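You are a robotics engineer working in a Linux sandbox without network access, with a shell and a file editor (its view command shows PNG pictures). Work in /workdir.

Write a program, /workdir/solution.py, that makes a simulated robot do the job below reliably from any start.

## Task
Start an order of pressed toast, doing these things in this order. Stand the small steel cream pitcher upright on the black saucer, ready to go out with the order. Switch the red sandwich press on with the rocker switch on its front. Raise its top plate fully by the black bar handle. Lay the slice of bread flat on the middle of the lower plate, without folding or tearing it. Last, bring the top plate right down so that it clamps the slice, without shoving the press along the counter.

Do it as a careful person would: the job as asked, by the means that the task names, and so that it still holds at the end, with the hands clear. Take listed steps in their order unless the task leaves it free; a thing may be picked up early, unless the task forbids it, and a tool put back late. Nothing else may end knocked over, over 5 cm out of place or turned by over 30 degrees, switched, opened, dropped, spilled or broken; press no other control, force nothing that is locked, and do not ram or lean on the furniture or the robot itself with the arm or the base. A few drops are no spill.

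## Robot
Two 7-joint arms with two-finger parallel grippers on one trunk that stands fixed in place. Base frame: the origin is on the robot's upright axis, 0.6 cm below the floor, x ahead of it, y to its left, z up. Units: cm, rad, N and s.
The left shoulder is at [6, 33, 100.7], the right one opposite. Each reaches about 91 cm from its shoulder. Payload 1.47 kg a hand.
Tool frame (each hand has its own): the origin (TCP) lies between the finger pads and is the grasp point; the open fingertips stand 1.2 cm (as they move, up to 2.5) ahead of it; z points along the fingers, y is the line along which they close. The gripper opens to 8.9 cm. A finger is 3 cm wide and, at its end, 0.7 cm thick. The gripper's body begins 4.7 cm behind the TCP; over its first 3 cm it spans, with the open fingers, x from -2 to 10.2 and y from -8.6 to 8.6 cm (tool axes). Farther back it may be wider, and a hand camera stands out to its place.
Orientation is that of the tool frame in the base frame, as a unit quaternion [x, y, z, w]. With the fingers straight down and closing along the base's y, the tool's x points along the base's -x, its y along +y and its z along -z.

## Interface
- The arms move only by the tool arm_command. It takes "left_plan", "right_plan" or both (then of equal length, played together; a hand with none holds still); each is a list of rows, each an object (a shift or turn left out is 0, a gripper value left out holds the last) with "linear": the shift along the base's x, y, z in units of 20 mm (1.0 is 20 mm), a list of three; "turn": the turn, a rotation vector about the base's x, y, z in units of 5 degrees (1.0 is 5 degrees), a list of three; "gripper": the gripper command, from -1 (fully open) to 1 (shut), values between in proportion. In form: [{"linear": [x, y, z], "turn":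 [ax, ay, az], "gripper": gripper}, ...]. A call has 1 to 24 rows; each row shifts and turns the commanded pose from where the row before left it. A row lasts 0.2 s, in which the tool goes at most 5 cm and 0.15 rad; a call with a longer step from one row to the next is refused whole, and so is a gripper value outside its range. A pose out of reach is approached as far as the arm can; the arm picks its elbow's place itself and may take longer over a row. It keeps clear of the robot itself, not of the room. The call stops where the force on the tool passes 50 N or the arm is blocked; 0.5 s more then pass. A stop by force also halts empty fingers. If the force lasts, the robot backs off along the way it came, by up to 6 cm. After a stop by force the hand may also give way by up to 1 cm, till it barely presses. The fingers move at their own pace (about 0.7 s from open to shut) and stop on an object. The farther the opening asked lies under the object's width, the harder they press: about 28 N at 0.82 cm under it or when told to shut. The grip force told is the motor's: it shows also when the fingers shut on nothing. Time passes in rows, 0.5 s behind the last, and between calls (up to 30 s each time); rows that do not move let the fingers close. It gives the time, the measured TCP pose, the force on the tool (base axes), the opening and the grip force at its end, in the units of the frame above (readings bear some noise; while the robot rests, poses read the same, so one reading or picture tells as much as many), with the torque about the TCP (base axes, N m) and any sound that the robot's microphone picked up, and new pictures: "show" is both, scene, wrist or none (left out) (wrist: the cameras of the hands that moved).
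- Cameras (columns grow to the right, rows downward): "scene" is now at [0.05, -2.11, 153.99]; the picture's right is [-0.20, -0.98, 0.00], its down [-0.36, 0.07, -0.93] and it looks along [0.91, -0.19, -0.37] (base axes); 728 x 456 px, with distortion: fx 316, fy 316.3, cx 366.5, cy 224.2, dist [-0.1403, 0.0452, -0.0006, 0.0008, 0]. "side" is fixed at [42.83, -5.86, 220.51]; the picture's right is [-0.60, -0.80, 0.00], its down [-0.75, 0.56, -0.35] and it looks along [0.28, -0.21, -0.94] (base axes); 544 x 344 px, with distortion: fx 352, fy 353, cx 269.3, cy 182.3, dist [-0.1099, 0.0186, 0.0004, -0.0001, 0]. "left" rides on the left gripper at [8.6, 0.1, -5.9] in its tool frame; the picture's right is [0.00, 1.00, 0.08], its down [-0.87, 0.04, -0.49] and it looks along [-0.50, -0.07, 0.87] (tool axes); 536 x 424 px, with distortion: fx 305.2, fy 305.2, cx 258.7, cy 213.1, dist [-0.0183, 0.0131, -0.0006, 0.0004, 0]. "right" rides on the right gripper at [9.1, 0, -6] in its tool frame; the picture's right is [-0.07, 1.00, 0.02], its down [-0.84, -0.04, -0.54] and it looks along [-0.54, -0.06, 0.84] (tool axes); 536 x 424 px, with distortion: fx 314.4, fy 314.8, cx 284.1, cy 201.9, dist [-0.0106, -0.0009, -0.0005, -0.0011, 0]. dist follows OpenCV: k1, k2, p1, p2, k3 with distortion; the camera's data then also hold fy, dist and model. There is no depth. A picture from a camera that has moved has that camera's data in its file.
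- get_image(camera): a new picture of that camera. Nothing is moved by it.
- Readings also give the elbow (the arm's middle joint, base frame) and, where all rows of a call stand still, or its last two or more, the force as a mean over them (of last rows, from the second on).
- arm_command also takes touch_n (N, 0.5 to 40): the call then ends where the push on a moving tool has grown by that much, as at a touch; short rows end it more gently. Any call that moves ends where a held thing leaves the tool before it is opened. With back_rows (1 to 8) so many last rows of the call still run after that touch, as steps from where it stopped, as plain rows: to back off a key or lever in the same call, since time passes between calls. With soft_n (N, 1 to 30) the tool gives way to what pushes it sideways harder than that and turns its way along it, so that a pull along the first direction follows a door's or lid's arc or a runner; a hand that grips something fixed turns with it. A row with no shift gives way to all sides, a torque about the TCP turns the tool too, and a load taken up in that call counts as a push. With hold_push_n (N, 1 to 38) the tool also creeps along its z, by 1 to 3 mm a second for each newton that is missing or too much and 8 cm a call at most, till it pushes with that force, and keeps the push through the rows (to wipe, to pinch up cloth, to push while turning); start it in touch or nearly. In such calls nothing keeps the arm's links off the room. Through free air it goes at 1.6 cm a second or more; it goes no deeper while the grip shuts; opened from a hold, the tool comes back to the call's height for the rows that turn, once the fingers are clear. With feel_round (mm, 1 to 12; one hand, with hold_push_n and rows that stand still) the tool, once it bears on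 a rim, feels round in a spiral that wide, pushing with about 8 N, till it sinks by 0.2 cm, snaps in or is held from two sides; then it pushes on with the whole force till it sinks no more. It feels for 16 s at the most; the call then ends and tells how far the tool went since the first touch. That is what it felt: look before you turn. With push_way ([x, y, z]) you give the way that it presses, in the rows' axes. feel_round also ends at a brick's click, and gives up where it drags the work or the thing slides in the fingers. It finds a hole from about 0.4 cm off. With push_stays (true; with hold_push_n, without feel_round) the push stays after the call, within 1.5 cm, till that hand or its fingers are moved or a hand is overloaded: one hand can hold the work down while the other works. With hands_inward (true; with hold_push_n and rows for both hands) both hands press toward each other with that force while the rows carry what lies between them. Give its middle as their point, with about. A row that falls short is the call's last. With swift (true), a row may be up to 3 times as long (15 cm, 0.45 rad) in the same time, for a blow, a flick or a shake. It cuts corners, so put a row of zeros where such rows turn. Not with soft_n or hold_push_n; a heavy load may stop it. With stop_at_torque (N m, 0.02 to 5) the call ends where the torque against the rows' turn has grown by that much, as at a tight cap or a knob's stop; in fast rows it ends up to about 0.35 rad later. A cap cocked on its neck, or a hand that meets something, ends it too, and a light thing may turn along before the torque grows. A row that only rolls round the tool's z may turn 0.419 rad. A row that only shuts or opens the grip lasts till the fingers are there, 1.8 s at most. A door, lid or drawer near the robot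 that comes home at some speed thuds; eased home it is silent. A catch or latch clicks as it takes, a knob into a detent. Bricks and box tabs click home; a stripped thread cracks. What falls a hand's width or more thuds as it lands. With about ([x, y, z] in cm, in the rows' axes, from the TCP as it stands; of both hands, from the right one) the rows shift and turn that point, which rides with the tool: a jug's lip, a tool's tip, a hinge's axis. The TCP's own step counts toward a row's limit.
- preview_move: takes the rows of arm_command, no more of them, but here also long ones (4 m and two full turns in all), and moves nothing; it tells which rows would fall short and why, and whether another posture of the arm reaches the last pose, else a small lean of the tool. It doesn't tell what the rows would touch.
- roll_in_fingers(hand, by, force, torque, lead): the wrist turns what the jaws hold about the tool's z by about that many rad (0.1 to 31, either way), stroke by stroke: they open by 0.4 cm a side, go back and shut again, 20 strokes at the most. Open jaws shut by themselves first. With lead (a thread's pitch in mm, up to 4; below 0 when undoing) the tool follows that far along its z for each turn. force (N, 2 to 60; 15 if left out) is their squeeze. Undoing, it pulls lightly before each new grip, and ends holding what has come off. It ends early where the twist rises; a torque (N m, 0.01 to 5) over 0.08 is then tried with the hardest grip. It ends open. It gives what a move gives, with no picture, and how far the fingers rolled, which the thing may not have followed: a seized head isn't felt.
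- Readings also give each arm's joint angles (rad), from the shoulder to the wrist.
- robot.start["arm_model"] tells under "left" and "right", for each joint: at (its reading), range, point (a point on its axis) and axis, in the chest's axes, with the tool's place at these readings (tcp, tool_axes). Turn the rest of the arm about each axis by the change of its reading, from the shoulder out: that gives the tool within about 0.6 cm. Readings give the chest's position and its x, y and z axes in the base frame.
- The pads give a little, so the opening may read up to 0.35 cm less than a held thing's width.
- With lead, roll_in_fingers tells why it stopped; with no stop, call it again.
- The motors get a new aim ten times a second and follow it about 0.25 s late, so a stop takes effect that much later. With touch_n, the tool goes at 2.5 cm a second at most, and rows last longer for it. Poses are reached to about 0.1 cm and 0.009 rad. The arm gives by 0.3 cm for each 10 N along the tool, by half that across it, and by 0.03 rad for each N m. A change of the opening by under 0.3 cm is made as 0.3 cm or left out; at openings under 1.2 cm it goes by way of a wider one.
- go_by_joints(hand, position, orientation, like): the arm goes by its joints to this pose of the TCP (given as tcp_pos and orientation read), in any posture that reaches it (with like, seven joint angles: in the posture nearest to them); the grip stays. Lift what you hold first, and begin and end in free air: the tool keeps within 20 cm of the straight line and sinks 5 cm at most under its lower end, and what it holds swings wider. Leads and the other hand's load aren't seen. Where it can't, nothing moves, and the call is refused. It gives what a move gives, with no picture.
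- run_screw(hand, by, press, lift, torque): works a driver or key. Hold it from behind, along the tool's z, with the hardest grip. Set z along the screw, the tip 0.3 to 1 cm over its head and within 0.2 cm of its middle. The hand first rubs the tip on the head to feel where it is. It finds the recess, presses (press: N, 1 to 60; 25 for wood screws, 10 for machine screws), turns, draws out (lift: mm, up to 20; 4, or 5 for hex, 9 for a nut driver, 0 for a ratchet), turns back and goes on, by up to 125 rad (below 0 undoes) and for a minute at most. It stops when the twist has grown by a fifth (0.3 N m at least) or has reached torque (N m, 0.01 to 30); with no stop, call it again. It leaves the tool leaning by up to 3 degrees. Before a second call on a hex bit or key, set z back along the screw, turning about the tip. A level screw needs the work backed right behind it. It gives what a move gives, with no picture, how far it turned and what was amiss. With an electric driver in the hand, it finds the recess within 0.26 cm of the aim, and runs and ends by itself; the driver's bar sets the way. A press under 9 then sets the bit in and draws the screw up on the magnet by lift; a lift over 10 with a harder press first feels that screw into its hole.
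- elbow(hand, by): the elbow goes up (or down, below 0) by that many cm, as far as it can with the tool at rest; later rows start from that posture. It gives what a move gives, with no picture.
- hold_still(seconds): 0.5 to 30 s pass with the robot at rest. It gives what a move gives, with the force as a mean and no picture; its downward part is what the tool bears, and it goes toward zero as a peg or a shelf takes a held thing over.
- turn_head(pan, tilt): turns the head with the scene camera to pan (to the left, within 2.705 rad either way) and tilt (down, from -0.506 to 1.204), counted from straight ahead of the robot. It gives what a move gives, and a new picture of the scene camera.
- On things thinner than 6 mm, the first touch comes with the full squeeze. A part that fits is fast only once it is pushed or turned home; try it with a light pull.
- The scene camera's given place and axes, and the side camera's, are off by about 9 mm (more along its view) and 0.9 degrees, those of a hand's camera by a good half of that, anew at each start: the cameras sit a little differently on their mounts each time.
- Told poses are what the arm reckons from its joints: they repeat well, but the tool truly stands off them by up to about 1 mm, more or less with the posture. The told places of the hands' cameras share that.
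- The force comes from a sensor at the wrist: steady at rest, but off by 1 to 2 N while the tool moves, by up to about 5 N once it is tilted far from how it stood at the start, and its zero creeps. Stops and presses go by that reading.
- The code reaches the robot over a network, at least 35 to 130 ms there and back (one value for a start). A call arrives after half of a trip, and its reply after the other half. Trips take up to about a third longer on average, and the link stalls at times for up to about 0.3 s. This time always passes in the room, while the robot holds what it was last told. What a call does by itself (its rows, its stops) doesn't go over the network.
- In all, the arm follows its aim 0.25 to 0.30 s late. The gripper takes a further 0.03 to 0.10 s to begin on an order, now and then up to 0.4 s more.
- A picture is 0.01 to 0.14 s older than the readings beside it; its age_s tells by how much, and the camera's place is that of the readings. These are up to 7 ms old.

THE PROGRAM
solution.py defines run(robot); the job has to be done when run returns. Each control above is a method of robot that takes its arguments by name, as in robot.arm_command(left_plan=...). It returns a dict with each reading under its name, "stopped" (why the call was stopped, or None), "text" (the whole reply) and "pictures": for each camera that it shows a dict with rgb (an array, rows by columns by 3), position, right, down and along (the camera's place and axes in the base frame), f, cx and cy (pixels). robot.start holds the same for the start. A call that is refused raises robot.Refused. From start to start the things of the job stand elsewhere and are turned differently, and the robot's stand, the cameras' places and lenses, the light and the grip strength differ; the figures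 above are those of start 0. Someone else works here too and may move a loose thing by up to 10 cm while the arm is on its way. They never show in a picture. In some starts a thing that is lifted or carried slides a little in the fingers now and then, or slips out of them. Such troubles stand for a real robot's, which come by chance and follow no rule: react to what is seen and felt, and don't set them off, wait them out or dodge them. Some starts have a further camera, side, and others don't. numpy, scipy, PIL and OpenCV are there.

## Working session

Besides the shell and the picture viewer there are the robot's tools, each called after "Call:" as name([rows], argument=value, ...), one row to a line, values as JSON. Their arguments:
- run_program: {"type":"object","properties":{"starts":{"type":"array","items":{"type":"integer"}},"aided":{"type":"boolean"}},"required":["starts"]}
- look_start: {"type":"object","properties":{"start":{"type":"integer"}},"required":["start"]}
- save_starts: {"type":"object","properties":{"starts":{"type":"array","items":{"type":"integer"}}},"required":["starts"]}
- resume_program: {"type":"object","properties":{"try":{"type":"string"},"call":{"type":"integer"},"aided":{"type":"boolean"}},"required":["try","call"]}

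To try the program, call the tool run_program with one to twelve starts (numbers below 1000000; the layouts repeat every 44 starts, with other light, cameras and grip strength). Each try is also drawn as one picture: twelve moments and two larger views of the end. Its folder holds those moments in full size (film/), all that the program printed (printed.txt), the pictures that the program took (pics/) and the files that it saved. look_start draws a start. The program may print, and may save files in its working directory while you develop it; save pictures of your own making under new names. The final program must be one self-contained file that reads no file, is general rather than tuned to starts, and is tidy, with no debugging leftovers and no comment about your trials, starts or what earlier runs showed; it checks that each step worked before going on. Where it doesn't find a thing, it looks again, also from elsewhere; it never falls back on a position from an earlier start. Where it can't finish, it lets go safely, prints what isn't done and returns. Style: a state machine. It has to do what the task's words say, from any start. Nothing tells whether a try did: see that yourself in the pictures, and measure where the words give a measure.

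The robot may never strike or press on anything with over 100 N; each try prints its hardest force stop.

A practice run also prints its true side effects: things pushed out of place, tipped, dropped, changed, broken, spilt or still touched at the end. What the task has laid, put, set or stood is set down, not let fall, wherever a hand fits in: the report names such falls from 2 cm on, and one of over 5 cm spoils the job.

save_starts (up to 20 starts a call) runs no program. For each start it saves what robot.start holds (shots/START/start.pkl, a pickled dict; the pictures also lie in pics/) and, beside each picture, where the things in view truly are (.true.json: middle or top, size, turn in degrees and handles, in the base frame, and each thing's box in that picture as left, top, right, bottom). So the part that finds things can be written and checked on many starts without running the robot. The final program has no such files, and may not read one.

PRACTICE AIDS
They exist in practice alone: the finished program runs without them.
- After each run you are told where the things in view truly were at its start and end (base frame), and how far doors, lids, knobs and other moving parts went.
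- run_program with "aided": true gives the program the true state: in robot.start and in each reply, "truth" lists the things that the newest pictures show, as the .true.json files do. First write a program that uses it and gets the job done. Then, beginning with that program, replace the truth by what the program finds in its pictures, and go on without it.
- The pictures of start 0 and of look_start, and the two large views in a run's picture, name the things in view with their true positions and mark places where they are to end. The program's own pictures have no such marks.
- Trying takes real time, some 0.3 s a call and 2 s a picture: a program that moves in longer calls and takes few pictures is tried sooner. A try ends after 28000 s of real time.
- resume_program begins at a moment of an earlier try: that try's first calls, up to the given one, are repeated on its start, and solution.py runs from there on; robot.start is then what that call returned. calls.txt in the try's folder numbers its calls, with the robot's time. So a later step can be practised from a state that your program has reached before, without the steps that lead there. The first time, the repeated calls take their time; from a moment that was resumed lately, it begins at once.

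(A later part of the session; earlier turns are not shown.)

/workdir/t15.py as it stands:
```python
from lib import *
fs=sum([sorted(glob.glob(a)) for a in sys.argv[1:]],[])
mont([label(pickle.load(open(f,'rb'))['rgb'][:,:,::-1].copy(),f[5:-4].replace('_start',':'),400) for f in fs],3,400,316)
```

Call:
run_program(starts=[182,63,221,223,224,225,229,232,234,235,236,238], aided=true)

```text
start 182: the program ran to its end; ended at 356 s after 200 calls; force stops 0; side effects: none; picture: runs/049_start182/film.png
truly, at the start (base frame, cm): cream pitcher middle [57.0, 18.0, 95.2], turned 91.0 degrees; saucer middle [45.0, 35.7, 91.8], turned -95.0 degrees; sandwich press switch middle [42.3, -20.5, 93.7], turned to -7.0 degrees (shut -7.0, open 7.0); sandwich press plate middle [52.5, -8.4, 100.1], turned to -0.0 degrees (shut 0.0, open 100.0); slice of bread middle [39.3, 16.9, 91.4]; sugar pourer middle [29.1, -55.3, 140.9], turned -150.0 degrees; sugar pourer middle [20.2, -55.8, 140.9], turned -169.0 degrees; oat ring knob middle [64.8, -30.7, 117.2], turned to 0.0 degrees (shut 0.0, open 300.0); soup kettle lid middle [75.8, 29.2, 123.2], turned -54.0 degrees; sugar pourer lid middle [29.1, -55.2, 147.0], turned to -0.0 degrees (shut 0.0, open 100.0); bowl middle [49.4, -38.1, 93.1], turned -138.0 degrees; sugar pourer lid middle [20.2, -55.7, 147.0], turned to -0.0 degrees (shut 0.0, open 100.0); soup kettle heat dial middle [61.7, 18.9, 95.9], turned to 210.0 degrees (shut 210.0, open 0.0); sugar pourer middle [11.7, -56.5, 140.9], turned 149.0 degrees; berry bin lid middle [13.0, -64.3, 117.2], turned to -0.0 degrees (shut 0.0, open 85.0); corn flake knob middle [66.2, -50.7, 117.2], turned to 0.0 degrees (shut 0.0, open 300.0)
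truly, at the end (base frame, cm): cream pitcher middle [45.4, 37.2, 96.1], turned 88.0 degrees; saucer middle [45.0, 35.7, 91.8], turned -95.0 degrees; sandwich press plate middle [52.8, -7.1, 100.5], turned to 1.7 degrees (shut 0.0, open 100.0); slice of bread middle [52.8, -7.2, 97.2]; oatmeal box middle [76.5, 2.7, 156.0], turned -86.0 degrees; oatmeal box middle [75.7, 13.2, 156.0], turned -86.0 degrees; rice puffs box middle [75.0, 23.6, 156.0], turned -86.0 degrees; rice puffs box middle [74.2, 34.1, 156.0], turned -86.0 degrees; oat ring hopper lid middle [76.3, -29.9, 152.5], turned 94.0 degrees
truly, parts that move: sandwich press switch turns from -7 (shut) to 7 (open) degrees: -7 at the start, -7 to 7 on the way, 7 at the end; sandwich press plate turns from 0 (shut) to 100 (open) degrees: -0 at the start, -0 to 100 on the way, 1.7 at the end; oat ring knob turns from 0 (shut) to 300 (open) degrees: 0 at the start, 0 to 0 on the way, 0 at the end; sugar pourer lid turns from 0 (shut) to 100 (open) degrees: -0 at the start, -0 to -0 on the way, -0 at the end; sugar pourer lid turns from 0 (shut) to 100 (open) degrees: -0 at the start, -0 to -0 on the way, -0 at the end; soup kettle heat dial turns from 210 (shut) to 0 (open) degrees: 210 at the start, 210 to 210 on the way, 210 at the end; berry bin lid turns from 0 (shut) to 85 (open) degrees: -0 at the start, -0 to -0 on the way, -0 at the end; corn flake knob turns from 0 (shut) to 300 (open) degrees: 0 at the start, 0 to 0 on the way, 0 at the end
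Done: the pitcher is on the saucer, and the press is on and shut on the slice.

start 63: the program ran to its end; ended at 254 s after 136 calls; force stops 0; side effects: none; picture: runs/049_start63/film.png
truly, at the start (base frame, cm): cream pitcher middle [64.9, 39.5, 96.9], turned 112.0 degrees; saucer middle [40.0, 39.8, 93.5], turned -58.0 degrees; sandwich press plate middle [75.1, 17.2, 101.7], turned to -0.0 degrees (shut 0.0, open 100.0); slice of bread middle [51.8, 28.6, 93.0]; batter cup middle [35.6, 66.0, 97.9], turned -54.0 degrees
truly, at the end (base frame, cm): cream pitcher middle [39.3, 41.7, 97.8], turned 111.0 degrees; saucer middle [40.0, 39.8, 93.5], turned -58.0 degrees; sandwich press switch middle [75.1, 1.3, 95.1], turned to 7.0 degrees (shut -7.0, open 7.0); sandwich press plate middle [75.2, 17.2, 102.1], turned to 1.7 degrees (shut 0.0, open 100.0); slice of bread middle [75.3, 17.1, 98.8]; second sandwich press plate top [75.5, 17.6, 98.2], turned -44.0 degrees
truly, parts that move: sandwich press plate turns from 0 (shut) to 100 (open) degrees: -0 at the start, -0 to 100 on the way, 1.7 at the end; berry bin lid turns from 0 (shut) to 85 (open) degrees: -0 at the start, -0 to -0 on the way, -0 at the end; orange bin lid turns from 0 (shut) to 85 (open) degrees: -0 at the start, -0 to -0 on the way, -0 at the end; sandwich press switch turns from -7 (shut) to 7 (open) degrees: -7 at the start, -7 to 7 on the way, 7 at the end; soup kettle heat dial turns from 210 (shut) to 0 (open) degrees: 210 at the start, 210 to 210 on the way, 210 at the end; soup drawer slides from 0 (shut) to 340 (open) mm: 61 at the start, 61 to 61 on the way, 61 at the end; waffle drawer slides from 0 (shut) to 340 (open) mm: 0 at the start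, 0 to 0 on the way, 0 at the end; cereal drawer slides from 0 (shut) to 340 (open) mm: 0 at the start, 0 to 0 on the way, 0 at the end
Done: the pitcher is on the saucer, and the press is on and shut on the slice.

start 221: the program ran to its end; ended at 281 s after 154 calls; force stops 0; side effects: none; picture: runs/049_start221/film.png
truly, at the start (base frame, cm): cream pitcher middle [75.2, 5.7, 95.0], turned 100.0 degrees; saucer middle [60.6, 30.7, 91.6], turned -6.0 degrees; sandwich press plate middle [65.7, -18.7, 99.8], turned to -0.0 degrees (shut 0.0, open 100.0); slice of bread middle [58.9, 5.2, 91.2]; batter cup middle [58.7, 47.3, 96.0], turned -131.0 degrees
truly, at the end (base frame, cm): cream pitcher middle [60.7, 32.4, 95.9], turned 101.0 degrees; saucer middle [60.6, 30.7, 91.6], turned -6.0 degrees; sandwich press switch middle [54.8, -30.2, 93.3], turned to 7.0 degrees (shut -7.0, open 7.0); sandwich press plate middle [65.7, -18.7, 100.3], turned to 1.8 degrees (shut 0.0, open 100.0); slice of bread middle [66.0, -19.3, 97.0]; bran flakes box middle [91.4, 31.5, 155.6], turned -89.0 degrees; rice puffs box middle [91.6, 21.0, 155.6], turned -89.0 degrees; bran flakes box middle [91.2, 42.0, 155.6], turned -89.0 degrees; rice puffs box middle [91.8, 10.5, 155.6], turned -89.0 degrees
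truly, parts that move: sandwich press plate turns from 0 (shut) to 100 (open) degrees: -0 at the start, -0 to 100 on the way, 1.8 at the end; oat ring knob turns from 0 (shut) to 300 (open) degrees: 0 at the start, 0 to 0 on the way, 0 at the end; sandwich press switch turns from -7 (shut) to 7 (open) degrees: -7 at the start, -7 to 7 on the way, 7 at the end; soup drawer slides from 0 (shut) to 340 (open) mm: 45.4 at the start, 45.4 to 45.4 on the way, 45.4 at the end; soup kettle heat dial turns from 210 (shut) to 0 (open) degrees: 210 at the start, 210 to 210 on the way, 210 at the end; cereal drawer slides from 0 (shut) to 340 (open) mm: 0 at the start, 0 to 0 on the way, 0 at the end; corn flake knob turns from 0 (shut) to 300 (open) degrees: 0 at the start, 0 to 0 on the way, 0 at the end; grape bin lid turns from 0 (shut) to 85 (open) degrees: 11.2 at the start, 11.2 to 11.2 on the way, 11.2 at the end
Done: the pitcher is on the saucer, and the press is on and shut on the slice.

start 223: the program ran to its end; ended at 281 s after 151 calls; force stops 0; side effects: none; picture: runs/049_start223/film.png
truly, at the start (base frame, cm): cream pitcher middle [73.7, 6.5, 95.8], turned 91.0 degrees; saucer middle [57.2, 27.3, 92.4], turned 5.0 degrees; sandwich press plate middle [65.4, -20.5, 100.6], turned to -0.0 degrees (shut 0.0, open 100.0); slice of bread middle [57.6, 4.3, 92.0]; sugar pourer middle [33.2, -70.7, 142.2], turned -171.0 degrees; batter cup middle [61.9, 44.2, 96.8], turned -165.0 degrees; sugar pourer middle [42.1, -70.5, 142.2], turned -152.0 degrees; sugar pourer middle [24.7, -71.1, 142.2], turned 147.0 degrees; bowl middle [57.0, -53.5, 93.7], turned -154.0 degrees
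truly, at the end (base frame, cm): cream pitcher middle [57.3, 28.6, 96.7], turned 91.0 degrees; saucer middle [57.2, 27.3, 92.4], turned 5.0 degrees; sandwich press plate middle [65.5, -20.5, 101.0], turned to 1.8 degrees (shut 0.0, open 100.0); slice of bread middle [65.7, -21.2, 97.8]; bran flakes box middle [90.0, 27.7, 156.1], turned -88.0 degrees; bran flakes box middle [89.7, 38.2, 156.1], turned -88.0 degrees; rice puffs box middle [90.4, 17.2, 156.1], turned -88.0 degrees
truly, parts that move: sandwich press plate turns from 0 (shut) to 100 (open) degrees: -0 at the start, -0 to 100 on the way, 1.8 at the end; oat ring knob turns from 0 (shut) to 300 (open) degrees: 0 at the start, 0 to 0 on the way, 0 at the end; sandwich press switch turns from -7 (shut) to 7 (open) degrees: -7 at the start, -7 to 7 on the way, 7 at the end; soup drawer slides from 0 (shut) to 340 (open) mm: 0 at the start, 0 to 0 on the way, 0 at the end; soup kettle heat dial turns from 210 (shut) to 0 (open) degrees: 210 at the start, 210 to 210 on the way, 210 at the end; corn flake knob turns from 0 (shut) to 300 (open) degrees: 0 at the start, 0 to 0 on the way, 0 at the end; cereal drawer slides from 0 (shut) to 340 (open) mm: 0 at the start, 0 to 0 on the way, 0 at the end
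Done: the pitcher is on the saucer, and the press is on and shut on the slice.

start 224: the program ran to its end; ended at 262 s after 136 calls; force stops 0; side effects: none; picture: runs/049_start224/film.png
truly, at the start (base frame, cm): cream pitcher middle [67.1, -42.7, 96.3], turned 65.0 degrees; saucer middle [67.8, -17.3, 92.8], turned 124.0 degrees; sandwich press plate middle [44.3, -55.9, 101.1], turned to -0.0 degrees (shut 0.0, open 100.0); slice of bread middle [53.6, -33.5, 92.4]
truly, at the end (base frame, cm): cream pitcher middle [68.8, -15.8, 97.2], turned 66.0 degrees; saucer middle [67.8, -17.3, 92.8], turned 124.0 degrees; sandwich press switch middle [29.1, -60.3, 94.5], turned to 7.0 degrees (shut -7.0, open 7.0); sandwich press plate middle [44.4, -55.9, 101.5], turned to 1.8 degrees (shut 0.0, open 100.0); slice of bread middle [44.3, -56.5, 98.2]
truly, parts that move: sandwich press plate turns from 0 (shut) to 100 (open) degrees: -0 at the start, -0 to 100 on the way, 1.8 at the end; oat ring knob turns from 0 (shut) to 300 (open) degrees: 0 at the start, 0 to 0 on the way, 0 at the end; sandwich press switch turns from -7 (shut) to 7 (open) degrees: -7 at the start, -7 to 7 on the way, 7 at the end; soup drawer slides from 0 (shut) to 340 (open) mm: 51.5 at the start, 51.5 to 51.5 on the way, 51.5 at the end; soup kettle heat dial turns from 210 (shut) to 0 (open) degrees: 210 at the start, 210 to 210 on the way, 210 at the end; waffle drawer slides from 0 (shut) to 340 (open) mm: 59.1 at the start, 59.1 to 59.1 on the way, 59.1 at the end; corn flake knob turns from 0 (shut) to 300 (open) degrees: 0 at the start, 0 to 0 on the way, 0 at the end; sugar pourer lid turns from 0 (shut) to 100 (open) degrees: -0 at the start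, -0 to -0 on the way, -0 at the end
Done: the pitcher is on the saucer, and the press is on and shut on the slice.

start 225: the program ran to its end; ended at 270 s after 144 calls; force stops 0; side effects: none; picture: runs/049_start225/film.png
truly, at the start (base frame, cm): cream pitcher middle [67.7, -39.3, 95.4], turned 65.0 degrees; saucer middle [71.9, -14.1, 92.0], turned -139.0 degrees; sandwich press plate middle [45.5, -54.1, 100.2], turned to -0.0 degrees (shut 0.0, open 100.0); slice of bread middle [53.7, -26.0, 91.6]
truly, at the end (base frame, cm): cream pitcher middle [72.6, -12.5, 96.3], turned 65.0 degrees; saucer middle [71.9, -14.1, 92.0], turned -139.0 degrees; sandwich press switch middle [29.8, -56.6, 93.7], turned to 7.0 degrees (shut -7.0, open 7.0); sandwich press plate middle [45.5, -54.2, 100.6], turned to 1.8 degrees (shut 0.0, open 100.0); slice of bread middle [45.2, -54.2, 97.4]
truly, parts that move: sandwich press plate turns from 0 (shut) to 100 (open) degrees: -0 at the start, -0 to 100 on the way, 1.8 at the end; oat ring knob turns from 0 (shut) to 300 (open) degrees: 0 at the start, 0 to 0 on the way, 0 at the end; sandwich press switch turns from -7 (shut) to 7 (open) degrees: -7 at the start, -7 to 7 on the way, 7 at the end; soup kettle heat dial turns from 210 (shut) to 0 (open) degrees: 210 at the start, 210 to 210 on the way, 210 at the end; soup drawer slides from 0 (shut) to 340 (open) mm: 62.9 at the start, 62.9 to 62.9 on the way, 62.9 at the end; waffle drawer slides from 0 (shut) to 340 (open) mm: 0 at the start, 0 to 0 on the way, 0 at the end; corn flake knob turns from 0 (shut) to 300 (open) degrees: 0 at the start, 0 to 0 on the way, 0 at the end; cereal drawer slides from 0 (shut) to 340 (open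) mm: 0 at the start, 0 to 0 on the way, 0 at the end
Done: the pitcher is on the saucer, and the press is on and shut on the slice.

start 229: the program ran to its end; ended at 347 s after 176 calls; force stops 0; side effects: bread was dropped, not set down; bread doesn't lie flat; slice of bread was let fall 11 cm into its place; picture: runs/049_start229/film.png
truly, at the start (base frame, cm): cream pitcher middle [58.8, -45.9, 96.4], turned 37.0 degrees; saucer middle [63.5, -22.2, 93.0], turned 102.0 degrees; sandwich press plate middle [34.1, -57.2, 101.2], turned to -0.0 degrees (shut 0.0, open 100.0); slice of bread middle [44.6, -29.6, 92.5]
truly, at the end (base frame, cm): cream pitcher middle [65.0, -21.2, 97.3], turned 35.0 degrees; saucer middle [63.5, -22.2, 93.0], turned 102.0 degrees; sandwich press switch middle [18.5, -59.9, 94.6], turned to 7.0 degrees (shut -7.0, open 7.0); sandwich press plate middle [49.6, -67.7, 112.5], turned to 100.0 degrees (shut 0.0, open 100.0); slice of bread middle [23.3, -39.8, 91.1]; second sandwich press plate top [34.7, -57.5, 97.7], turned -124.0 degrees; sandwich press middle [36.1, -58.5, 95.2], turned -124.0 degrees; soup drawer middle [49.0, -30.4, 76.6], slid to 5.81 (shut 0.0, open 34.0); bowl middle [8.1, -72.4, 94.3], turned 109.0 degrees; soup kettle heat dial middle [67.6, -37.5, 97.1], turned to 210.0 degrees (shut 210.0, open 0.0)
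truly, parts that move: sandwich press plate turns from 0 (shut) to 100 (open) degrees: -0 at the start, -0 to 100 on the way, 100 at the end; oat ring knob turns from 0 (shut) to 300 (open) degrees: 0 at the start, 0 to 0 on the way, 0 at the end; sandwich press switch turns from -7 (shut) to 7 (open) degrees: -7 at the start, -7 to 7 on the way, 7 at the end; soup kettle heat dial turns from 210 (shut) to 0 (open) degrees: 210 at the start, 210 to 210 on the way, 210 at the end; soup drawer slides from 0 (shut) to 340 (open) mm: 58.1 at the start, 58.1 to 58.1 on the way, 58.1 at the end; cereal drawer slides from 0 (shut) to 340 (open) mm: 0 at the start, 0 to 0 on the way, 0 at the end; corn flake knob turns from 0 (shut) to 300 (open) degrees: 0 at the start, 0 to 0 on the way, 0 at the end; grape bin lid turns from 0 (shut) to 85 (open) degrees: 16.8 at the start, 16.8 to 16.8 on the way, 16.8 at the end
check_slice: the hand's camera does not find the slice
lay_slice: the slice is not where it was
lay_slice: the slice is not where it was
lay_slice: the slice is not where it was
lay_slice: the slice is not where it was
lay_slice: the slice is not where it was
lay_slice: the slice is not where it was

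start 232: the program ran to its end; ended at 262 s after 136 calls; force stops 0; side effects: none; picture: runs/049_start232/film.png
truly, at the start (base frame, cm): cream pitcher middle [62.8, 8.3, 95.2], turned 111.0 degrees; saucer middle [48.8, 30.1, 91.8], turned -79.0 degrees; sandwich press switch middle [47.2, -29.1, 93.5], turned to -7.0 degrees (shut -7.0, open 7.0); sandwich press plate middle [58.6, -18.0, 100.0], turned to -0.0 degrees (shut 0.0, open 100.0); slice of bread middle [50.5, 7.5, 91.4]; batter cup middle [51.1, 52.0, 96.2], turned -126.0 degrees; soup kettle heat dial middle [63.9, 27.4, 95.9], turned to 210.0 degrees (shut 210.0, open 0.0); bowl middle [60.2, -43.4, 93.1], turned 136.0 degrees; sandwich press middle [60.9, -18.0, 94.1], turned -90.0 degrees
truly, at the end (base frame, cm): cream pitcher middle [48.2, 31.8, 96.1], turned 110.0 degrees; saucer middle [48.8, 30.1, 91.8], turned -79.0 degrees; sandwich press plate middle [58.6, -18.0, 100.5], turned to 1.8 degrees (shut 0.0, open 100.0); slice of bread middle [58.8, -18.2, 97.2]
truly, parts that move: sandwich press switch turns from -7 (shut) to 7 (open) degrees: -7 at the start, -7 to 7 on the way, 7 at the end; sandwich press plate turns from 0 (shut) to 100 (open) degrees: -0 at the start, -0 to 100 on the way, 1.8 at the end; soup kettle heat dial turns from 210 (shut) to 0 (open) degrees: 210 at the start, 210 to 210 on the way, 210 at the end; soup drawer slides from 0 (shut) to 340 (open) mm: 0 at the start, 0 to 0 on the way, 0 at the end; waffle drawer slides from 0 (shut) to 340 (open) mm: 0 at the start, 0 to 0 on the way, 0 at the end; oat ring knob turns from 0 (shut) to 300 (open) degrees: 0 at the start, 0 to 0 on the way, 0 at the end; corn flake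 knob turns from 0 (shut) to 300 (open) degrees: 0 at the start, 0 to 0 on the way, 0 at the end; cereal drawer slides from 0 (shut) to 340 (open) mm: 28.2 at the start, 28.2 to 28.2 on the way, 28.2 at the end
Done: the pitcher is on the saucer, and the press is on and shut on the slice.

start 234: the program ran to its end; ended at 271 s after 149 calls; force stops 0; side effects: none; picture: runs/049_start234/film.png
truly, at the start (base frame, cm): cream pitcher middle [74.2, 8.2, 96.6], turned 109.0 degrees; saucer middle [51.5, 28.1, 93.2], turned -40.0 degrees; sandwich press switch middle [56.5, -29.4, 94.9], turned to -7.0 degrees (shut -7.0, open 7.0); sandwich press plate middle [66.9, -17.5, 101.4], turned to -0.0 degrees (shut 0.0, open 100.0); slice of bread middle [54.1, 5.7, 92.7]; bowl middle [55.8, -44.4, 94.5], turned -157.0 degrees; sugar pourer middle [35.8, -68.9, 142.7], turned -168.0 degrees; sugar pourer middle [27.3, -69.7, 142.7], turned 149.0 degrees; sugar pourer middle [44.7, -68.4, 142.7], turned -150.0 degrees; batter cup middle [59.1, 55.1, 97.6], turned 174.0 degrees; sugar pourer middle [18.2, -70.4, 142.7], turned 179.0 degrees; grape bin lid middle [39.8, -76.6, 118.6], turned to -0.0 degrees (shut 0.0, open 85.0); sugar pourer lid middle [35.8, -68.8, 149.2], turned to -0.0 degrees (shut 0.0, open 100.0)
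truly, at the end (base frame, cm): cream pitcher middle [51.1, 29.7, 97.5], turned 108.0 degrees; saucer middle [51.5, 28.1, 93.2], turned -40.0 degrees; sandwich press switch middle [56.5, -29.4, 94.8], turned to 7.0 degrees (shut -7.0, open 7.0); sandwich press plate middle [67.0, -17.5, 101.8], turned to 1.7 degrees (shut 0.0, open 100.0); slice of bread middle [67.0, -17.8, 98.5]; bran flakes box middle [88.3, 31.8, 157.3], turned -85.0 degrees; rice puffs box middle [89.2, 21.4, 157.3], turned -85.0 degrees; bran flakes box middle [87.5, 42.3, 157.3], turned -85.0 degrees; rice puffs box middle [90.0, 10.9, 157.3], turned -85.0 degrees
truly, parts that move: sandwich press switch turns from -7 (shut) to 7 (open) degrees: -7 at the start, -7 to 7 on the way, 7 at the end; sandwich press plate turns from 0 (shut) to 100 (open) degrees: -0 at the start, -0 to 100 on the way, 1.7 at the end; grape bin lid turns from 0 (shut) to 85 (open) degrees: -0 at the start, -0 to -0 on the way, -0 at the end; sugar pourer lid turns from 0 (shut) to 100 (open) degrees: -0 at the start, -0 to -0 on the way, -0 at the end; sugar pourer lid turns from 0 (shut) to 100 (open) degrees: -0 at the start, -0 to -0 on the way, -0 at the end; sugar pourer lid turns from 0 (shut) to 100 (open) degrees: -0 at the start, -0 to -0 on the way, -0 at the end; oat ring knob turns from 0 (shut) to 300 (open) degrees: 0 at the start, 0 to 0 on the way, 0 at the end; soup drawer slides from 0 (shut) to 340 (open) mm: 66.4 at the start, 66.4 to 66.4 on the way, 66.4 at the end
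Done: the pitcher is on the saucer, and the press is on and shut on the slice.

start 235: the program ran to its end; ended at 286 s after 150 calls; force stops 0; side effects: bread on the floor; bread was dropped, not set down; picture: runs/049_start235/film.png
truly, at the start (base frame, cm): cream pitcher middle [59.3, -47.7, 94.9], turned 49.0 degrees; saucer middle [61.3, -28.9, 91.5], turned -50.0 degrees; sandwich press switch middle [22.5, -63.6, 93.2], turned to -7.0 degrees (shut -7.0, open 7.0); sandwich press plate middle [38.1, -60.7, 99.7], turned to -0.0 degrees (shut 0.0, open 100.0); slice of bread middle [51.1, -39.0, 91.1]
truly, at the end (base frame, cm): cream pitcher middle [62.4, -27.8, 95.8], turned 50.0 degrees; saucer middle [61.3, -28.9, 91.5], turned -50.0 degrees; sandwich press switch middle [22.5, -63.6, 93.2], turned to 7.0 degrees (shut -7.0, open 7.0); sandwich press plate middle [53.6, -71.0, 111.0], turned to 100.0 degrees (shut 0.0, open 100.0); slice of bread middle [27.3, 29.9, -0.3]; second sandwich press plate top [38.6, -61.0, 96.2], turned -124.0 degrees
truly, parts that move: sandwich press switch turns from -7 (shut) to 7 (open) degrees: -7 at the start, -7 to 7 on the way, 7 at the end; sandwich press plate turns from 0 (shut) to 100 (open) degrees: -0 at the start, -0 to 100 on the way, 100 at the end; oat ring knob turns from 0 (shut) to 300 (open) degrees: 0 at the start, 0 to 0 on the way, 0 at the end; soup kettle heat dial turns from 210 (shut) to 0 (open) degrees: 210 at the start, 210 to 210 on the way, 210 at the end; soup drawer slides from 0 (shut) to 340 (open) mm: 0 at the start, 0 to 0 on the way, 0 at the end; corn flake knob turns from 0 (shut) to 300 (open) degrees: 0 at the start, 0 to 0 on the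 way, 0 at the end; grape bin lid turns from 0 (shut) to 85 (open) degrees: -0 at the start, -0 to -0 on the way, -0 at the end; cereal drawer slides from 0 (shut) to 340 (open) mm: 0 at the start, 0 to 0 on the way, 0 at the end
lay_slice: stopped in row 5 (right hand): the held thing left the tool; the commanded pose is now the measured one
check_slice: the hand's camera does not find the slice
check_slice: the slice is not to be seen
check_slice: the slice is not to be seen
check_slice: the slice is not to be seen
check_slice: the slice is not to be seen
check_slice: the slice is not to be seen

start 236: the program ran to its end; ended at 352 s after 191 calls; force stops 0; side effects: none; picture: runs/049_start236/film.png
truly, at the start (base frame, cm): cream pitcher middle [78.1, 15.0, 96.7], turned 87.0 degrees; saucer middle [62.7, 33.1, 93.3], turned 48.0 degrees; sandwich press switch middle [63.2, -25.0, 95.0], turned to -7.0 degrees (shut -7.0, open 7.0); sandwich press plate middle [70.6, -11.0, 101.5], turned to -0.0 degrees (shut 0.0, open 100.0); slice of bread middle [64.6, 14.5, 92.9]; sugar pourer middle [34.5, -64.9, 142.3], turned 151.0 degrees; sugar pourer middle [43.0, -63.8, 142.3], turned -166.0 degrees; berry jam portion middle [38.0, -70.7, 112.1], turned 174.0 degrees; sugar pourer middle [51.8, -63.0, 142.3], turned -148.0 degrees; berry bin lid middle [36.1, -72.6, 118.7], turned to -0.0 degrees (shut 0.0, open 85.0); batter cup middle [57.6, 50.6, 97.7], turned -80.0 degrees; grape jelly portion middle [47.1, -69.9, 112.1], turned -170.0 degrees; grape bin lid middle [47.3, -71.6, 120.8], turned to 16.1 degrees (shut 0.0, open 85.0); orange bin lid middle [25.0, -74.0, 120.0], turned to 9.8 degrees (shut 0.0, open 85.0); sugar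 pourer lid middle [51.8, -62.9, 148.3], turned to -0.0 degrees (shut 0.0, open 100.0)
truly, at the end (base frame, cm): cream pitcher middle [62.9, 34.6, 97.6], turned 88.0 degrees; saucer middle [62.7, 33.1, 93.3], turned 48.0 degrees; sandwich press plate middle [70.2, -11.1, 102.0], turned to 2.1 degrees (shut 0.0, open 100.0); slice of bread middle [70.2, -10.8, 98.7]; bran flakes box middle [90.8, 49.1, 157.4], turned -83.0 degrees
truly, parts that move: sandwich press switch turns from -7 (shut) to 7 (open) degrees: -7 at the start, -7 to 7 on the way, 7 at the end; sandwich press plate turns from 0 (shut) to 100 (open) degrees: -0 at the start, -0 to 100 on the way, 2.1 at the end; berry bin lid turns from 0 (shut) to 85 (open) degrees: -0 at the start, -0 to -0 on the way, -0 at the end; grape bin lid turns from 0 (shut) to 85 (open) degrees: 16.1 at the start, 16.1 to 16.1 on the way, 16.1 at the end; orange bin lid turns from 0 (shut) to 85 (open) degrees: 9.8 at the start, 9.8 to 9.8 on the way, 9.8 at the end; sugar pourer lid turns from 0 (shut) to 100 (open) degrees: -0 at the start, -0 to -0 on the way, -0 at the end; oat ring knob turns from 0 (shut) to 300 (open) degrees: 0 at the start, 0 to 0 on the way, 0 at the end; soup drawer slides from 0 (shut) to 340 (open) mm: 0 at the start, 0 to 0 on the way, 0 at the end
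switch_on: stopped in row 5 (right hand): the arm was blocked (forearm on something outside); the commanded pose is now the measured one
switch_on: stopped in row 3 (right hand): the arm was blocked; the commanded pose is now the measured one
Done: the pitcher is on the saucer, and the press is on and shut on the slice.

start 238: the program ran to its end; ended at 271 s after 140 calls; force stops 0; side effects: none; picture: runs/049_start238/film.png
truly, at the start (base frame, cm): cream pitcher middle [61.9, -49.9, 95.0], turned 57.0 degrees; saucer middle [65.4, -29.7, 91.6], turned -147.0 degrees; sandwich press switch middle [22.0, -63.6, 93.3], turned to -7.0 degrees (shut -7.0, open 7.0); sandwich press plate middle [37.6, -61.0, 99.8], turned to -0.0 degrees (shut 0.0, open 100.0); slice of bread middle [52.6, -41.9, 91.1]
truly, at the end (base frame, cm): cream pitcher middle [65.9, -28.3, 95.9], turned 59.0 degrees; saucer middle [65.4, -29.7, 91.6], turned -147.0 degrees; sandwich press plate middle [37.6, -61.0, 100.2], turned to 1.8 degrees (shut 0.0, open 100.0); slice of bread middle [37.3, -61.5, 96.9]; oatmeal box middle [65.0, -71.9, 156.1], turned -138.0 degrees; oatmeal box middle [57.2, -79.0, 156.1], turned -138.0 degrees
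truly, parts that move: sandwich press switch turns from -7 (shut) to 7 (open) degrees: -7 at the start, -7 to 7 on the way, 7 at the end; sandwich press plate turns from 0 (shut) to 100 (open) degrees: -0 at the start, -0 to 100 on the way, 1.8 at the end; oat ring knob turns from 0 (shut) to 300 (open) degrees: 0 at the start, 0 to 0 on the way, 0 at the end; soup drawer slides from 0 (shut) to 340 (open) mm: 0 at the start, 0 to 0 on the way, 0 at the end; soup kettle heat dial turns from 210 (shut) to 0 (open) degrees: 210 at the start, 210 to 210 on the way, 210 at the end; cereal drawer slides from 0 (shut) to 340 (open) mm: 0 at the start, 0 to 0 on the way, 0 at the end; grape bin lid turns from 0 (shut) to 85 (open) degrees: 7.2 at the start, 7.2 to 7.2 on the way, 7.2 at the end
Done: the pitcher is on the saucer, and the press is on and shut on the slice.
```

```bash
cd /workdir && for s in 229 235; do echo "#### $s"; sed -n '/== check_slice/,$p' runs/049_start$s/log.txt | grep -v fingers | tr -s ' ' | cut -c1-190 | head -48; done; echo "### 236"; sed -n '/== switch_on/,/== check_raised/p' runs/049_start236/log.txt | grep -v fingers | tr -s ' '| cut -c1-190
```

```text
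#### 229
== check_slice call 85 t 169.5 real 277
 chose right 0.3 [(-15, 70)] [-0.43 -0.86 0.95 2.34 -0.05 1.23 1.39]
 found slice <[ 44.7 -29.71 91.9 ] 41.0> 1.00 [5.75 5.5 ] err [ 0.1 -0.11 0.02] 0.8
== slide_to_edge call 87 t 173.1 real 283
 chose right 1.16 [(<[ 40.6 -25.91 91.9 ] 47.2>, -42.782050218441285, 90)] [-0.36 -0.31 0.36 2.04 0.11 1.4 0.82]
 found slice <[ 44.63 -29.63 91.9 ] 41.0> 1.00 [5.69 5.61] err [ 0.03 -0.03 0.02] 0.8
 slid [ 0.9 -0.5 1.7]
 found slice <[ 40.92 -26.28 91.9 ] 48.0> 1.00 [5.87 5.17] err [ 0.32 -0.28 0.02] 0.1
== lay_slice call 95 t 195.3 real 356
 chose right 0.79 [(-15, 20, -90, -75, 7)] [ 0.46 -0.37 0.47 2.4 -0.74 1.48 0.54]
 found slice <[ 40.57 -25.66 91.9 ] 46.0> 0.83 [5.71 5.6 ] err [-0.03 0.34 0.02] -1.9
 shut w 0.92 g 1.3 F [ 0.8 0.2 -0.5] (array([ 0.02, -0.1 , 5.28]), array([ 2.35, 43.04, 1.3 ]))
 shut w 0.44 g 7.6 F [ 0.9 0.1 -0.4] (array([ 0.02, -0.09, 5.28]), array([ 2.35, 43.04, 1.3 ]))
 up w 0.32 g 6.2 F [ 0.6 0.1 -1.1] (array([-0.07, -1.36, 5.11]), array([12.37, 42.23, 7.9 ]))
== check_slice call 121 t 237.8 real 764
 chose right 0.48 [(-45, 70)] [-0.05 -0.72 0.11 2.39 -0.66 1.49 1.63]
 found press <[ 45.92 -65.31 91.9 ] -34.0> 0.85 err [ 0.12 -0.21 0.05] 0.0
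 found slice <[ 36.83 -63.38 97.8 ] -76.0> 0.17 [5.73 4.52] err [ 13.53 -23.58 7.32] -20.7
check_slice: the hand's camera does not find the slice
== check_slice call 124 t 241.6 real 801
 found slice <[ 22.7 -39.31 91.9 ] -52.0> 0.94 [6.93 5.55] err [-0.6 0.49 1.42] 3.5
 chose left 0.68 [(-60, 70)] [ 0.24 0.28 1.04 1.86 0.31 0.53 -0.83]
 found slice <[ 23.23 -40.08 91.9 ] 37.0> 0.98 [5.39 4.88] err [-0.07 -0.28 1.42] 2.5
== lay_slice call 129 t 248.4 real 819
 chose right 5.95 [(-30, 20, -90, -75, 0)] [ 1.61 -1. -0.34 2.71 -0.72 2.28 1.04]
 found slice <[ 25.81 -42.42 91.9 ] 146.8> 0.25 err [ 2.51 -2.62 1.42] 22.3
lay_slice: the slice is not where it was
== check_slice call 135 t 263.7 real 839
 chose right 1.06 [(90, 70)] [-0.52 -1.07 -0.76 2.47 0.08 1.73 -1.71]
 found slice <[ 23.42 -39.36 91.9 ] 39.0> 0.94 [5.87 4.64] err [0.12 0.44 1.42] 4.5
== lay_slice call 140 t 272.7 real 852
 chose right 4.95 [(-30, 20, -90, -60, 1)] [ 1.62 -0.97 -0.36 2.7 -0.73 2.26 1.04]
 found slice <[ 25.82 -42.44 91.9 ] 147.1> 0.24 err [ 2.52 -2.64 1.42] 22.6
lay_slice: the slice is not where it was
== check_slice call 145 t 284.4 real 866
 chose right 1.05 [(0, 80)] [ 1.73 -1.25 0.01 2.4 -0.48 2.39 2.19]
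 found slice <[ 23.41 -40.18 91.9 ] 40.0> 1.00 [5.6 4.69] err [ 0.11 -0.38 1.42] 5.5
== lay_slice call 148 t 288.5 real 873
 chose right 5.35 [(-30, 20, -90, -75, 0)] [ 1.61 -0.99 -0.34 2.71 -0.72 2.28 1.04]
 found slice <[ 25.79 -42.48 91.9 ] 146.7> 0.24 err [ 2.49 -2.68 1.42] 22.2
lay_slice: the slice is not where it was
== check_slice call 151 t 296.4 real 883
 chose right 1.06 [(90, 70)] [-0.51 -1.07 -0.76 2.47 0.08 1.72 -1.71]
 found slice <[ 23.6 -39.59 91.9 ] 38.0> 0.95 [5.85 4.34] err [0.3 0.21 1.42] 3.5
== lay_slice call 156 t 304.2 real 895
 chose right 5.22 [(-30, 20, -90, -75, 0)] [ 1.62 -0.97 -0.36 2.7 -0.73 2.26 1.04]
 found slice <[ 25.82 -42.38 91.9 ] 147.1> 0.24 err [ 2.52 -2.58 1.42] 22.6
lay_slice: the slice is not where it was
#### 235
== check_slice call 93 t 184.6 real 284
 chose right 0.35 [(-15, 70)] [-0.56 -0.7 0.83 2.44 -0.22 0.93 1.31]
 found slice <[ 50.98 -39.06 90.41] -25.0> 1.00 [5.71 5.39] err [-0.12 -0.06 -0.07] 0.1
== slide_to_edge call 95 t 187.4 real 289
 chose right 2.09 [(<[ 40.7 -29.88 90.41] -41.8>, -41.76212200158786, 90)] [-1.02 -0.08 0.84 1.85 0.06 1.35 0.24]
 found slice <[ 51.15 -39.01 90.41] -24.0> 1.00 [5.75 5.42] err [ 0.05 -0.01 -0.07] 1.1
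 slid [ 0.8 -0.6 2. ]
 found slice <[ 40.83 -30.15 90.41] -42.0> 1.00 [5.62 5.41] err [ 0.13 -0.05 0.03] -1.2
== lay_slice call 103 t 212.3 real 384
 chose right 0.75 [(0, 20, 90, 0, 7)] [ 1.41 -0.12 -0.35 2.49 2.13 -1.31 0.81]
 found slice <[ 40.29 -30.13 90.41] -42.0> 0.94 [5.89 5.34] err [-0.41 -0.03 0.03] -1.2
 shut w 0.72 g 3.9 F [ 0.4 0.6 -1.3] (array([0.07, 0.01, 5.27]), array([ 2.95, 44.33, 1.39]))
 stopped: stopped in row 5 (right hand): the held thing left the tool; the commanded pose is now the measured one [array([-0.1, 0.4, -1. ])]
 lost w 1.33 g 0.0 F [-0.1 0.4 -1. ] (array([0.1 , 0.98, 5.33]), array([11.3 , 44.28, 4.59]))
 up w 1.33 g 0.0 F [-0.1 0.4 -1. ] (array([0.04, 0.86, 5.31]), array([11.37, 44.35, 4.69]))
lay_slice: stopped in row 5 (right hand): the held thing left the tool; the commanded pose is now the measured one
== check_slice call 124 t 244.8 real 611
 heard: thud 125
 chose right 0.48 [(-30, 70)] [-0.39 -0.61 1.01 2.23 -0.22 1.41 1.79]
 found slice <[ 35.32 -37.66 90.41] 46.0> 0.44 [5.34 4.49] err [ 8.02 -67.56 91.33] 6.6
check_slice: the hand's camera does not find the slice
== check_slice call 129 t 252.0 real 642
 found slice <[ 29.77 -44.06 90.41] -42.0> 0.45 [7.11 5.29] err [ 2.47 -73.96 91.33] 8.6
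 found slice <[ 31.74 -40.76 90.41] -44.0> 0.40 [6.91 5.52] err [ 4.44 -70.66 91.33] 6.6
 found slice <[ 29.71 -43.36 90.41] -42.0> 0.42 [6.51 4.83] err [ 2.41 -73.26 91.33] 8.6
 found slice <[ 28.19 -43.55 90.41] -43.0> 0.44 [6.55 5.51] err [ 0.89 -73.45 91.33] 7.6
check_slice: the slice is not to be seen
== check_slice call 134 t 260.2 real 654
 found slice <[ 29.68 -43.56 90.41] -38.0> 0.44 [6.93 4.81] err [ 2.38 -73.46 91.33] 12.6
 found slice <[ 31.92 -40.5 90.41] -44.0> 0.40 [6.87 5.35] err [ 4.62 -70.4 91.33] 6.6
 found slice <[ 29.14 -44.16 90.41] -40.0> 0.46 [6.62 5.42] err [ 1.84 -74.06 91.33] 10.6
 found slice <[ 29.68 -41.87 90.41] -42.0> 0.42 [6.44 4.83] err [ 2.38 -71.77 91.33] 8.6
check_slice: the slice is not to be seen
== check_slice call 138 t 266.6 real 663
 found slice <[ 30.1 -43.17 90.41] -44.0> 0.45 [6.86 4.89] err [ 2.8 -73.07 91.33] 6.6
 found slice <[ 30.19 -42.48 90.41] -38.0> 0.42 [7.01 4.91] err [ 2.89 -72.38 91.33] 12.6
 found slice <[ 29.69 -43.43 90.41] -44.0> 0.44 [6.63 4.96] err [ 2.39 -73.33 91.33] 6.6
 found slice <[ 28.69 -42.79 90.41] -38.0> 0.47 [6.45 5.17] err [ 1.39 -72.69 91.33] 12.6
check_slice: the slice is not to be seen
== check_slice call 142 t 272.9 real 672
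 found slice <[ 29.72 -44.05 90.41] -42.0> 0.46 [7.03 5.26] err [ 2.42 -73.95 91.33] 8.6
 found slice <[ 31.26 -41.29 90.41] -42.0> 0.42 [6.78 5.39] err [ 3.96 -71.19 91.33] 8.6
 found slice <[ 29.6 -43.44 90.41] -41.0> 0.44 [6.48 5.01] err [ 2.3 -73.34 91.33] 9.6
 found slice <[ 29.8 -41.86 90.41] -44.0> 0.41 [6.65 4.89] err [ 2.5 -71.76 91.33] 6.6
check_slice: the slice is not to be seen
== check_slice call 146 t 279.4 real 680
 found slice <[ 29.85 -43.86 90.41] -42.0> 0.45 [7.02 5.55] err [ 2.55 -73.76 91.33] 8.6
 found slice <[ 31.87 -40.53 90.41] -44.0> 0.40 [6.88 5.49] err [ 4.57 -70.43 91.33] 6.6
### 236
== switch_on call 38 t 76.2 real 126
 chose left 0.28 [(-15, 70)] [-1.34 -0.44 1.87 1.36 0.07 0.98 0.54]
 found press <[83.72 -6.64 92.19] 18.2> 0.65 err [-0.18 -0.04 0.04] 0.0
 chose right 3.77 [(50, 20, -30)] [ 2.14 -0.89 -2.35 1.52 -2.42 -1.1 0.61]
 stopped: stopped in row 5 (right hand): the arm was blocked (forearm on something outside); the commanded pose is now the measured one [array([ 0.2, -1.5, -1.5])]
 stopped: stopped in row 1 (right hand): the arm was blocked (forearm on something outside); the commanded pose is now the measured one [array([ 0.3, -1.1, -1.2])]
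switch_on: stopped in row 5 (right hand): the arm was blocked (forearm on something outside); the commanded pose is now the measured one
== switch_on call 52 t 102.7 real 163
 stopped: stopped in row 3 (right hand): the arm was blocked; the commanded pose is now the measured one [array([ 0.3, -1. , -1.5])]
switch_on: stopped in row 3 (right hand): the arm was blocked; the commanded pose is now the measured one
== switch_on call 53 t 104.5 real 167
 chose right 0.31 [(0, 70)] [-0.13 -0.37 0.48 1.97 -0.01 0.8 0.27]
 found press <[84.14 -6.41 92.19] 18.5> 0.73 err [0.24 0.19 0.04] 0.3
 chose right 3.55 [(50, 20, -30)] [-0.75 0.78 0.4 1.53 -2.13 -1.25 0.44]
 stopped: stopped in row 10 (right hand): TOUCH [array([-0.8, -1.4, -0.8])]
 heard: click 69
 pushed 0.2 [-5.35 -1.17 0.3 ] [ 0.76 0.03 -0.14]
 lamp 190.0956 0.0
== check_raised call 72 t 133.9 real 214
```

```bash
cd /workdir && export OMP_NUM_THREADS=1 OPENBLAS_NUM_THREADS=1; sed -n '103,123p' runs/049_start229/calls.txt | cut -c1-200; echo; sed -n '110,126p' runs/049_start235/calls.txt | cut -c1-200; ls runs/049_start229 | grep '^v' | tr '\n' ' '; ls runs/049_start235 | grep '^v' | tr '\n' ' '; python3 t15.py 'runs/049_start229/v*_shut*' 'runs/049_start229/v*_up*' 'runs/049_start229/v2[123]_check*' 'runs/049_start235/v*_shut*' 'runs/049_start235/v*_lost*' 'runs/049_start235/v*_check_slice_r*'; echo; grep -h "shut w\|up w\|lost w" runs/04[5-9]*/log.txt | wc -l; for d in runs/04[2-9]*; do echo $(basename $d) $(sed -n '/== lay_slice/,/== check_slice/p' $d/log.txt | grep -h "shut w\|up w\|lost w" | awk '{print $1,$3,$5}' | tr '\n' '|'); done | grep '|'
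```

```text
103 211.6 s arm_command
104 212.4 s arm_command
105 212.6 s get_image
106 213.6 s arm_command
107 214.9 s arm_command
108 215.8 s arm_command
109 215.9 s get_image
110 218.2 s arm_command
111 220.8 s arm_command
112 221.0 s get_image
113 222.4 s arm_command
114 226.3 s arm_command
115 227.8 s arm_command
116 229.5 s arm_command
117 231.2 s arm_command
118 232.8 s arm_command
119 234.2 s arm_command
120 236.1 s arm_command
121 237.8 s arm_command
122 240.1 s go_by_joints
123 241.6 s arm_command

110 227.3 s arm_command
111 229.4 s arm_command
112 230.3 s arm_command
113 231.6 s arm_command
114 232.5 s arm_command
115 232.6 s get_image
116 234.9 s arm_command
117 236.7 s arm_command
118 236.8 s get_image
119 236.9 s get_image
120 238.8 s arm_command
121 240.3 s arm_command
122 241.2 s arm_command
123 243.1 s arm_command
124 244.8 s arm_command
125 246.9 s go_by_joints
126 248.8 s go_by_joints
v01_survey_scene.pkl v02_align_scene.pkl v03_align_right.pkl v04_check_pitcher_right.pkl v05_move_pitcher_right.pkl v06_move_pitcher_right.pkl v07_check_pitcher_right.pkl v08_switch_on_right.pkl v09_switch_on_right.pkl v10_check_raised_scene.pkl v11_check_raised_right.pkl v12_check_raised_scene.pkl v13_check_raised_right.pkl v14_check_slice_right.pkl v15_slide_to_edge_right.pkl v16_slide_to_edge_right.pkl v17_lay_slice_right.pkl v18_shut_right.pkl v19_shut_right.pkl v20_up_right.pkl v21_check_slice_right.pkl v22_check_slice_scene.pkl v23_check_slice_left.pkl v24_lay_slice_right.pkl v25_check_slice_right.pkl v26_lay_slice_right.pkl v27_check_slice_right.pkl v28_lay_slice_right.pkl v29_check_slice_right.pkl v30_lay_slice_right.pkl v31_check_slice_right.pkl v32_lay_slice_right.pkl v33_check_slice_right.pkl v34_lay_slice_right.pkl v01_survey_scene.pkl v02_align_scene.pkl v03_align_right.pkl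 v04_check_pitcher_right.pkl v05_move_pitcher_right.pkl v06_move_pitcher_right.pkl v07_check_pitcher_right.pkl v08_switch_on_right.pkl v09_switch_on_right.pkl v10_check_raised_scene.pkl v11_check_raised_right.pkl v12_check_raised_scene.pkl v13_check_raised_right.pkl v14_check_slice_right.pkl v15_slide_to_edge_right.pkl v16_slide_to_edge_right.pkl v17_lay_slice_right.pkl v18_shut_right.pkl v19_lost_right.pkl v20_up_right.pkl v21_check_slice_right.pkl v22_check_slice_scene.pkl v23_check_slice_scene.pkl v24_check_slice_scene.pkl v25_check_slice_scene.pkl v26_check_slice_scene.pkl v27_check_slice_scene.pkl v28_check_slice_scene.pkl v29_check_slice_scene.pkl v30_check_slice_scene.pkl v31_check_slice_scene.pkl v32_check_slice_scene.pkl v33_check_slice_scene.pkl v34_check_slice_scene.pkl v35_check_slice_scene.pkl v36_check_slice_scene.pkl v37_check_slice_scene.pkl v38_check_slice_scene.pkl v39_check_slice_scene.pkl v40_check_slice_scene.pkl v41_check_slice_scene.pkl 
85
042_start110 shut 0.91 2.5|up 0.88 1.9|
042_start22 shut 0.73 3.9|up 0.68 2.9|
042_start244 shut 0.92 2.0|up 0.89 2.4|
042_start330 shut 0.69 3.8|up 0.64 3.1|
042_start418 shut 0.71 4.0|up 0.67 2.5|
042_start66 shut 0.94 1.7|up 0.94 1.8|
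046_start105 shut 0.97 1.5|up 0.94 2.1|
046_start112 shut 0.92 2.5|up 0.88 1.5|
046_start139 shut 0.96 2.1|up 0.92 1.7|
046_start142 shut 0.65 5.1|up 0.61 3.8|
046_start143 shut 0.91 2.1|up 0.91 1.3|
046_start159 shut 0.92 2.0|up 0.92 1.6|
046_start160 shut 0.88 1.8|up 0.88 1.3|
046_start164 shut 0.92 2.4|up 0.92 2.0|
046_start178 shut 0.92 2.5|up 0.92 2.0|
046_start189 shut 0.99 2.4|up 0.99 2.1|
047_start105 shut 0.62 4.7|up 0.59 2.8|
047_start112 shut 0.95 2.4|up 0.92 1.3|
047_start118 shut 0.96 2.2|up 0.93 2.0|
047_start119 shut 0.95 2.2|up 0.92 1.8|
047_start138 shut 0.97 1.8|up 0.97 1.7|
047_start156 shut 0.96 2.4|up 0.96 1.4|
047_start201 shut 0.68 5.1|up 0.65 3.3|
047_start75 shut 0.97 2.9|up 0.91 2.3|
048_start149 shut 0.97 1.6|up 0.91 1.6|
048_start163 shut 0.96 2.7|up 0.93 2.2|
048_start200 shut 0.64 4.0|lost 0.87 0.3|shut 0.93 1.2|shut 0.87 2.2|up 0.87 1.1|
048_start52 shut 0.95 2.4|up 0.95 1.5|
048_start76 shut 0.93 2.3|up 0.93 1.6|
048_start77 shut 0.88 1.9|up 0.88 1.5|
048_start88 shut 0.71 4.0|up 0.69 2.6|
048_start95 shut 0.91 2.2|up 0.88 2.0|
049_start182 shut 0.66 3.9|up 0.62 2.4|
049_start221 shut 0.97 2.4|up 0.92 1.8|
049_start223 shut 0.92 2.8|up 0.87 2.2|
049_start224 shut 0.66 3.8|up 0.62 2.6|
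049_start225 shut 0.87 1.9|up 0.87 1.6|
049_start229 shut 0.92 1.3|shut 0.44 7.6|up 0.32 6.2|
049_start232 shut 0.72 4.2|up 0.67 3.0|
049_start234 shut 0.93 2.4|up 0.93 2.0|
049_start235 shut 0.72 3.9|lost 1.33 0.0|up 1.33 0.0|
049_start236 shut 1.01 2.2|up 1.01 2.2|
049_start238 shut 0.92 2.9|up 0.92 1.9|
049_start63 shut 0.96 2.3|up 0.96 1.8|sed: can't read runs/043_start112/log.txt: No such file or directory
```

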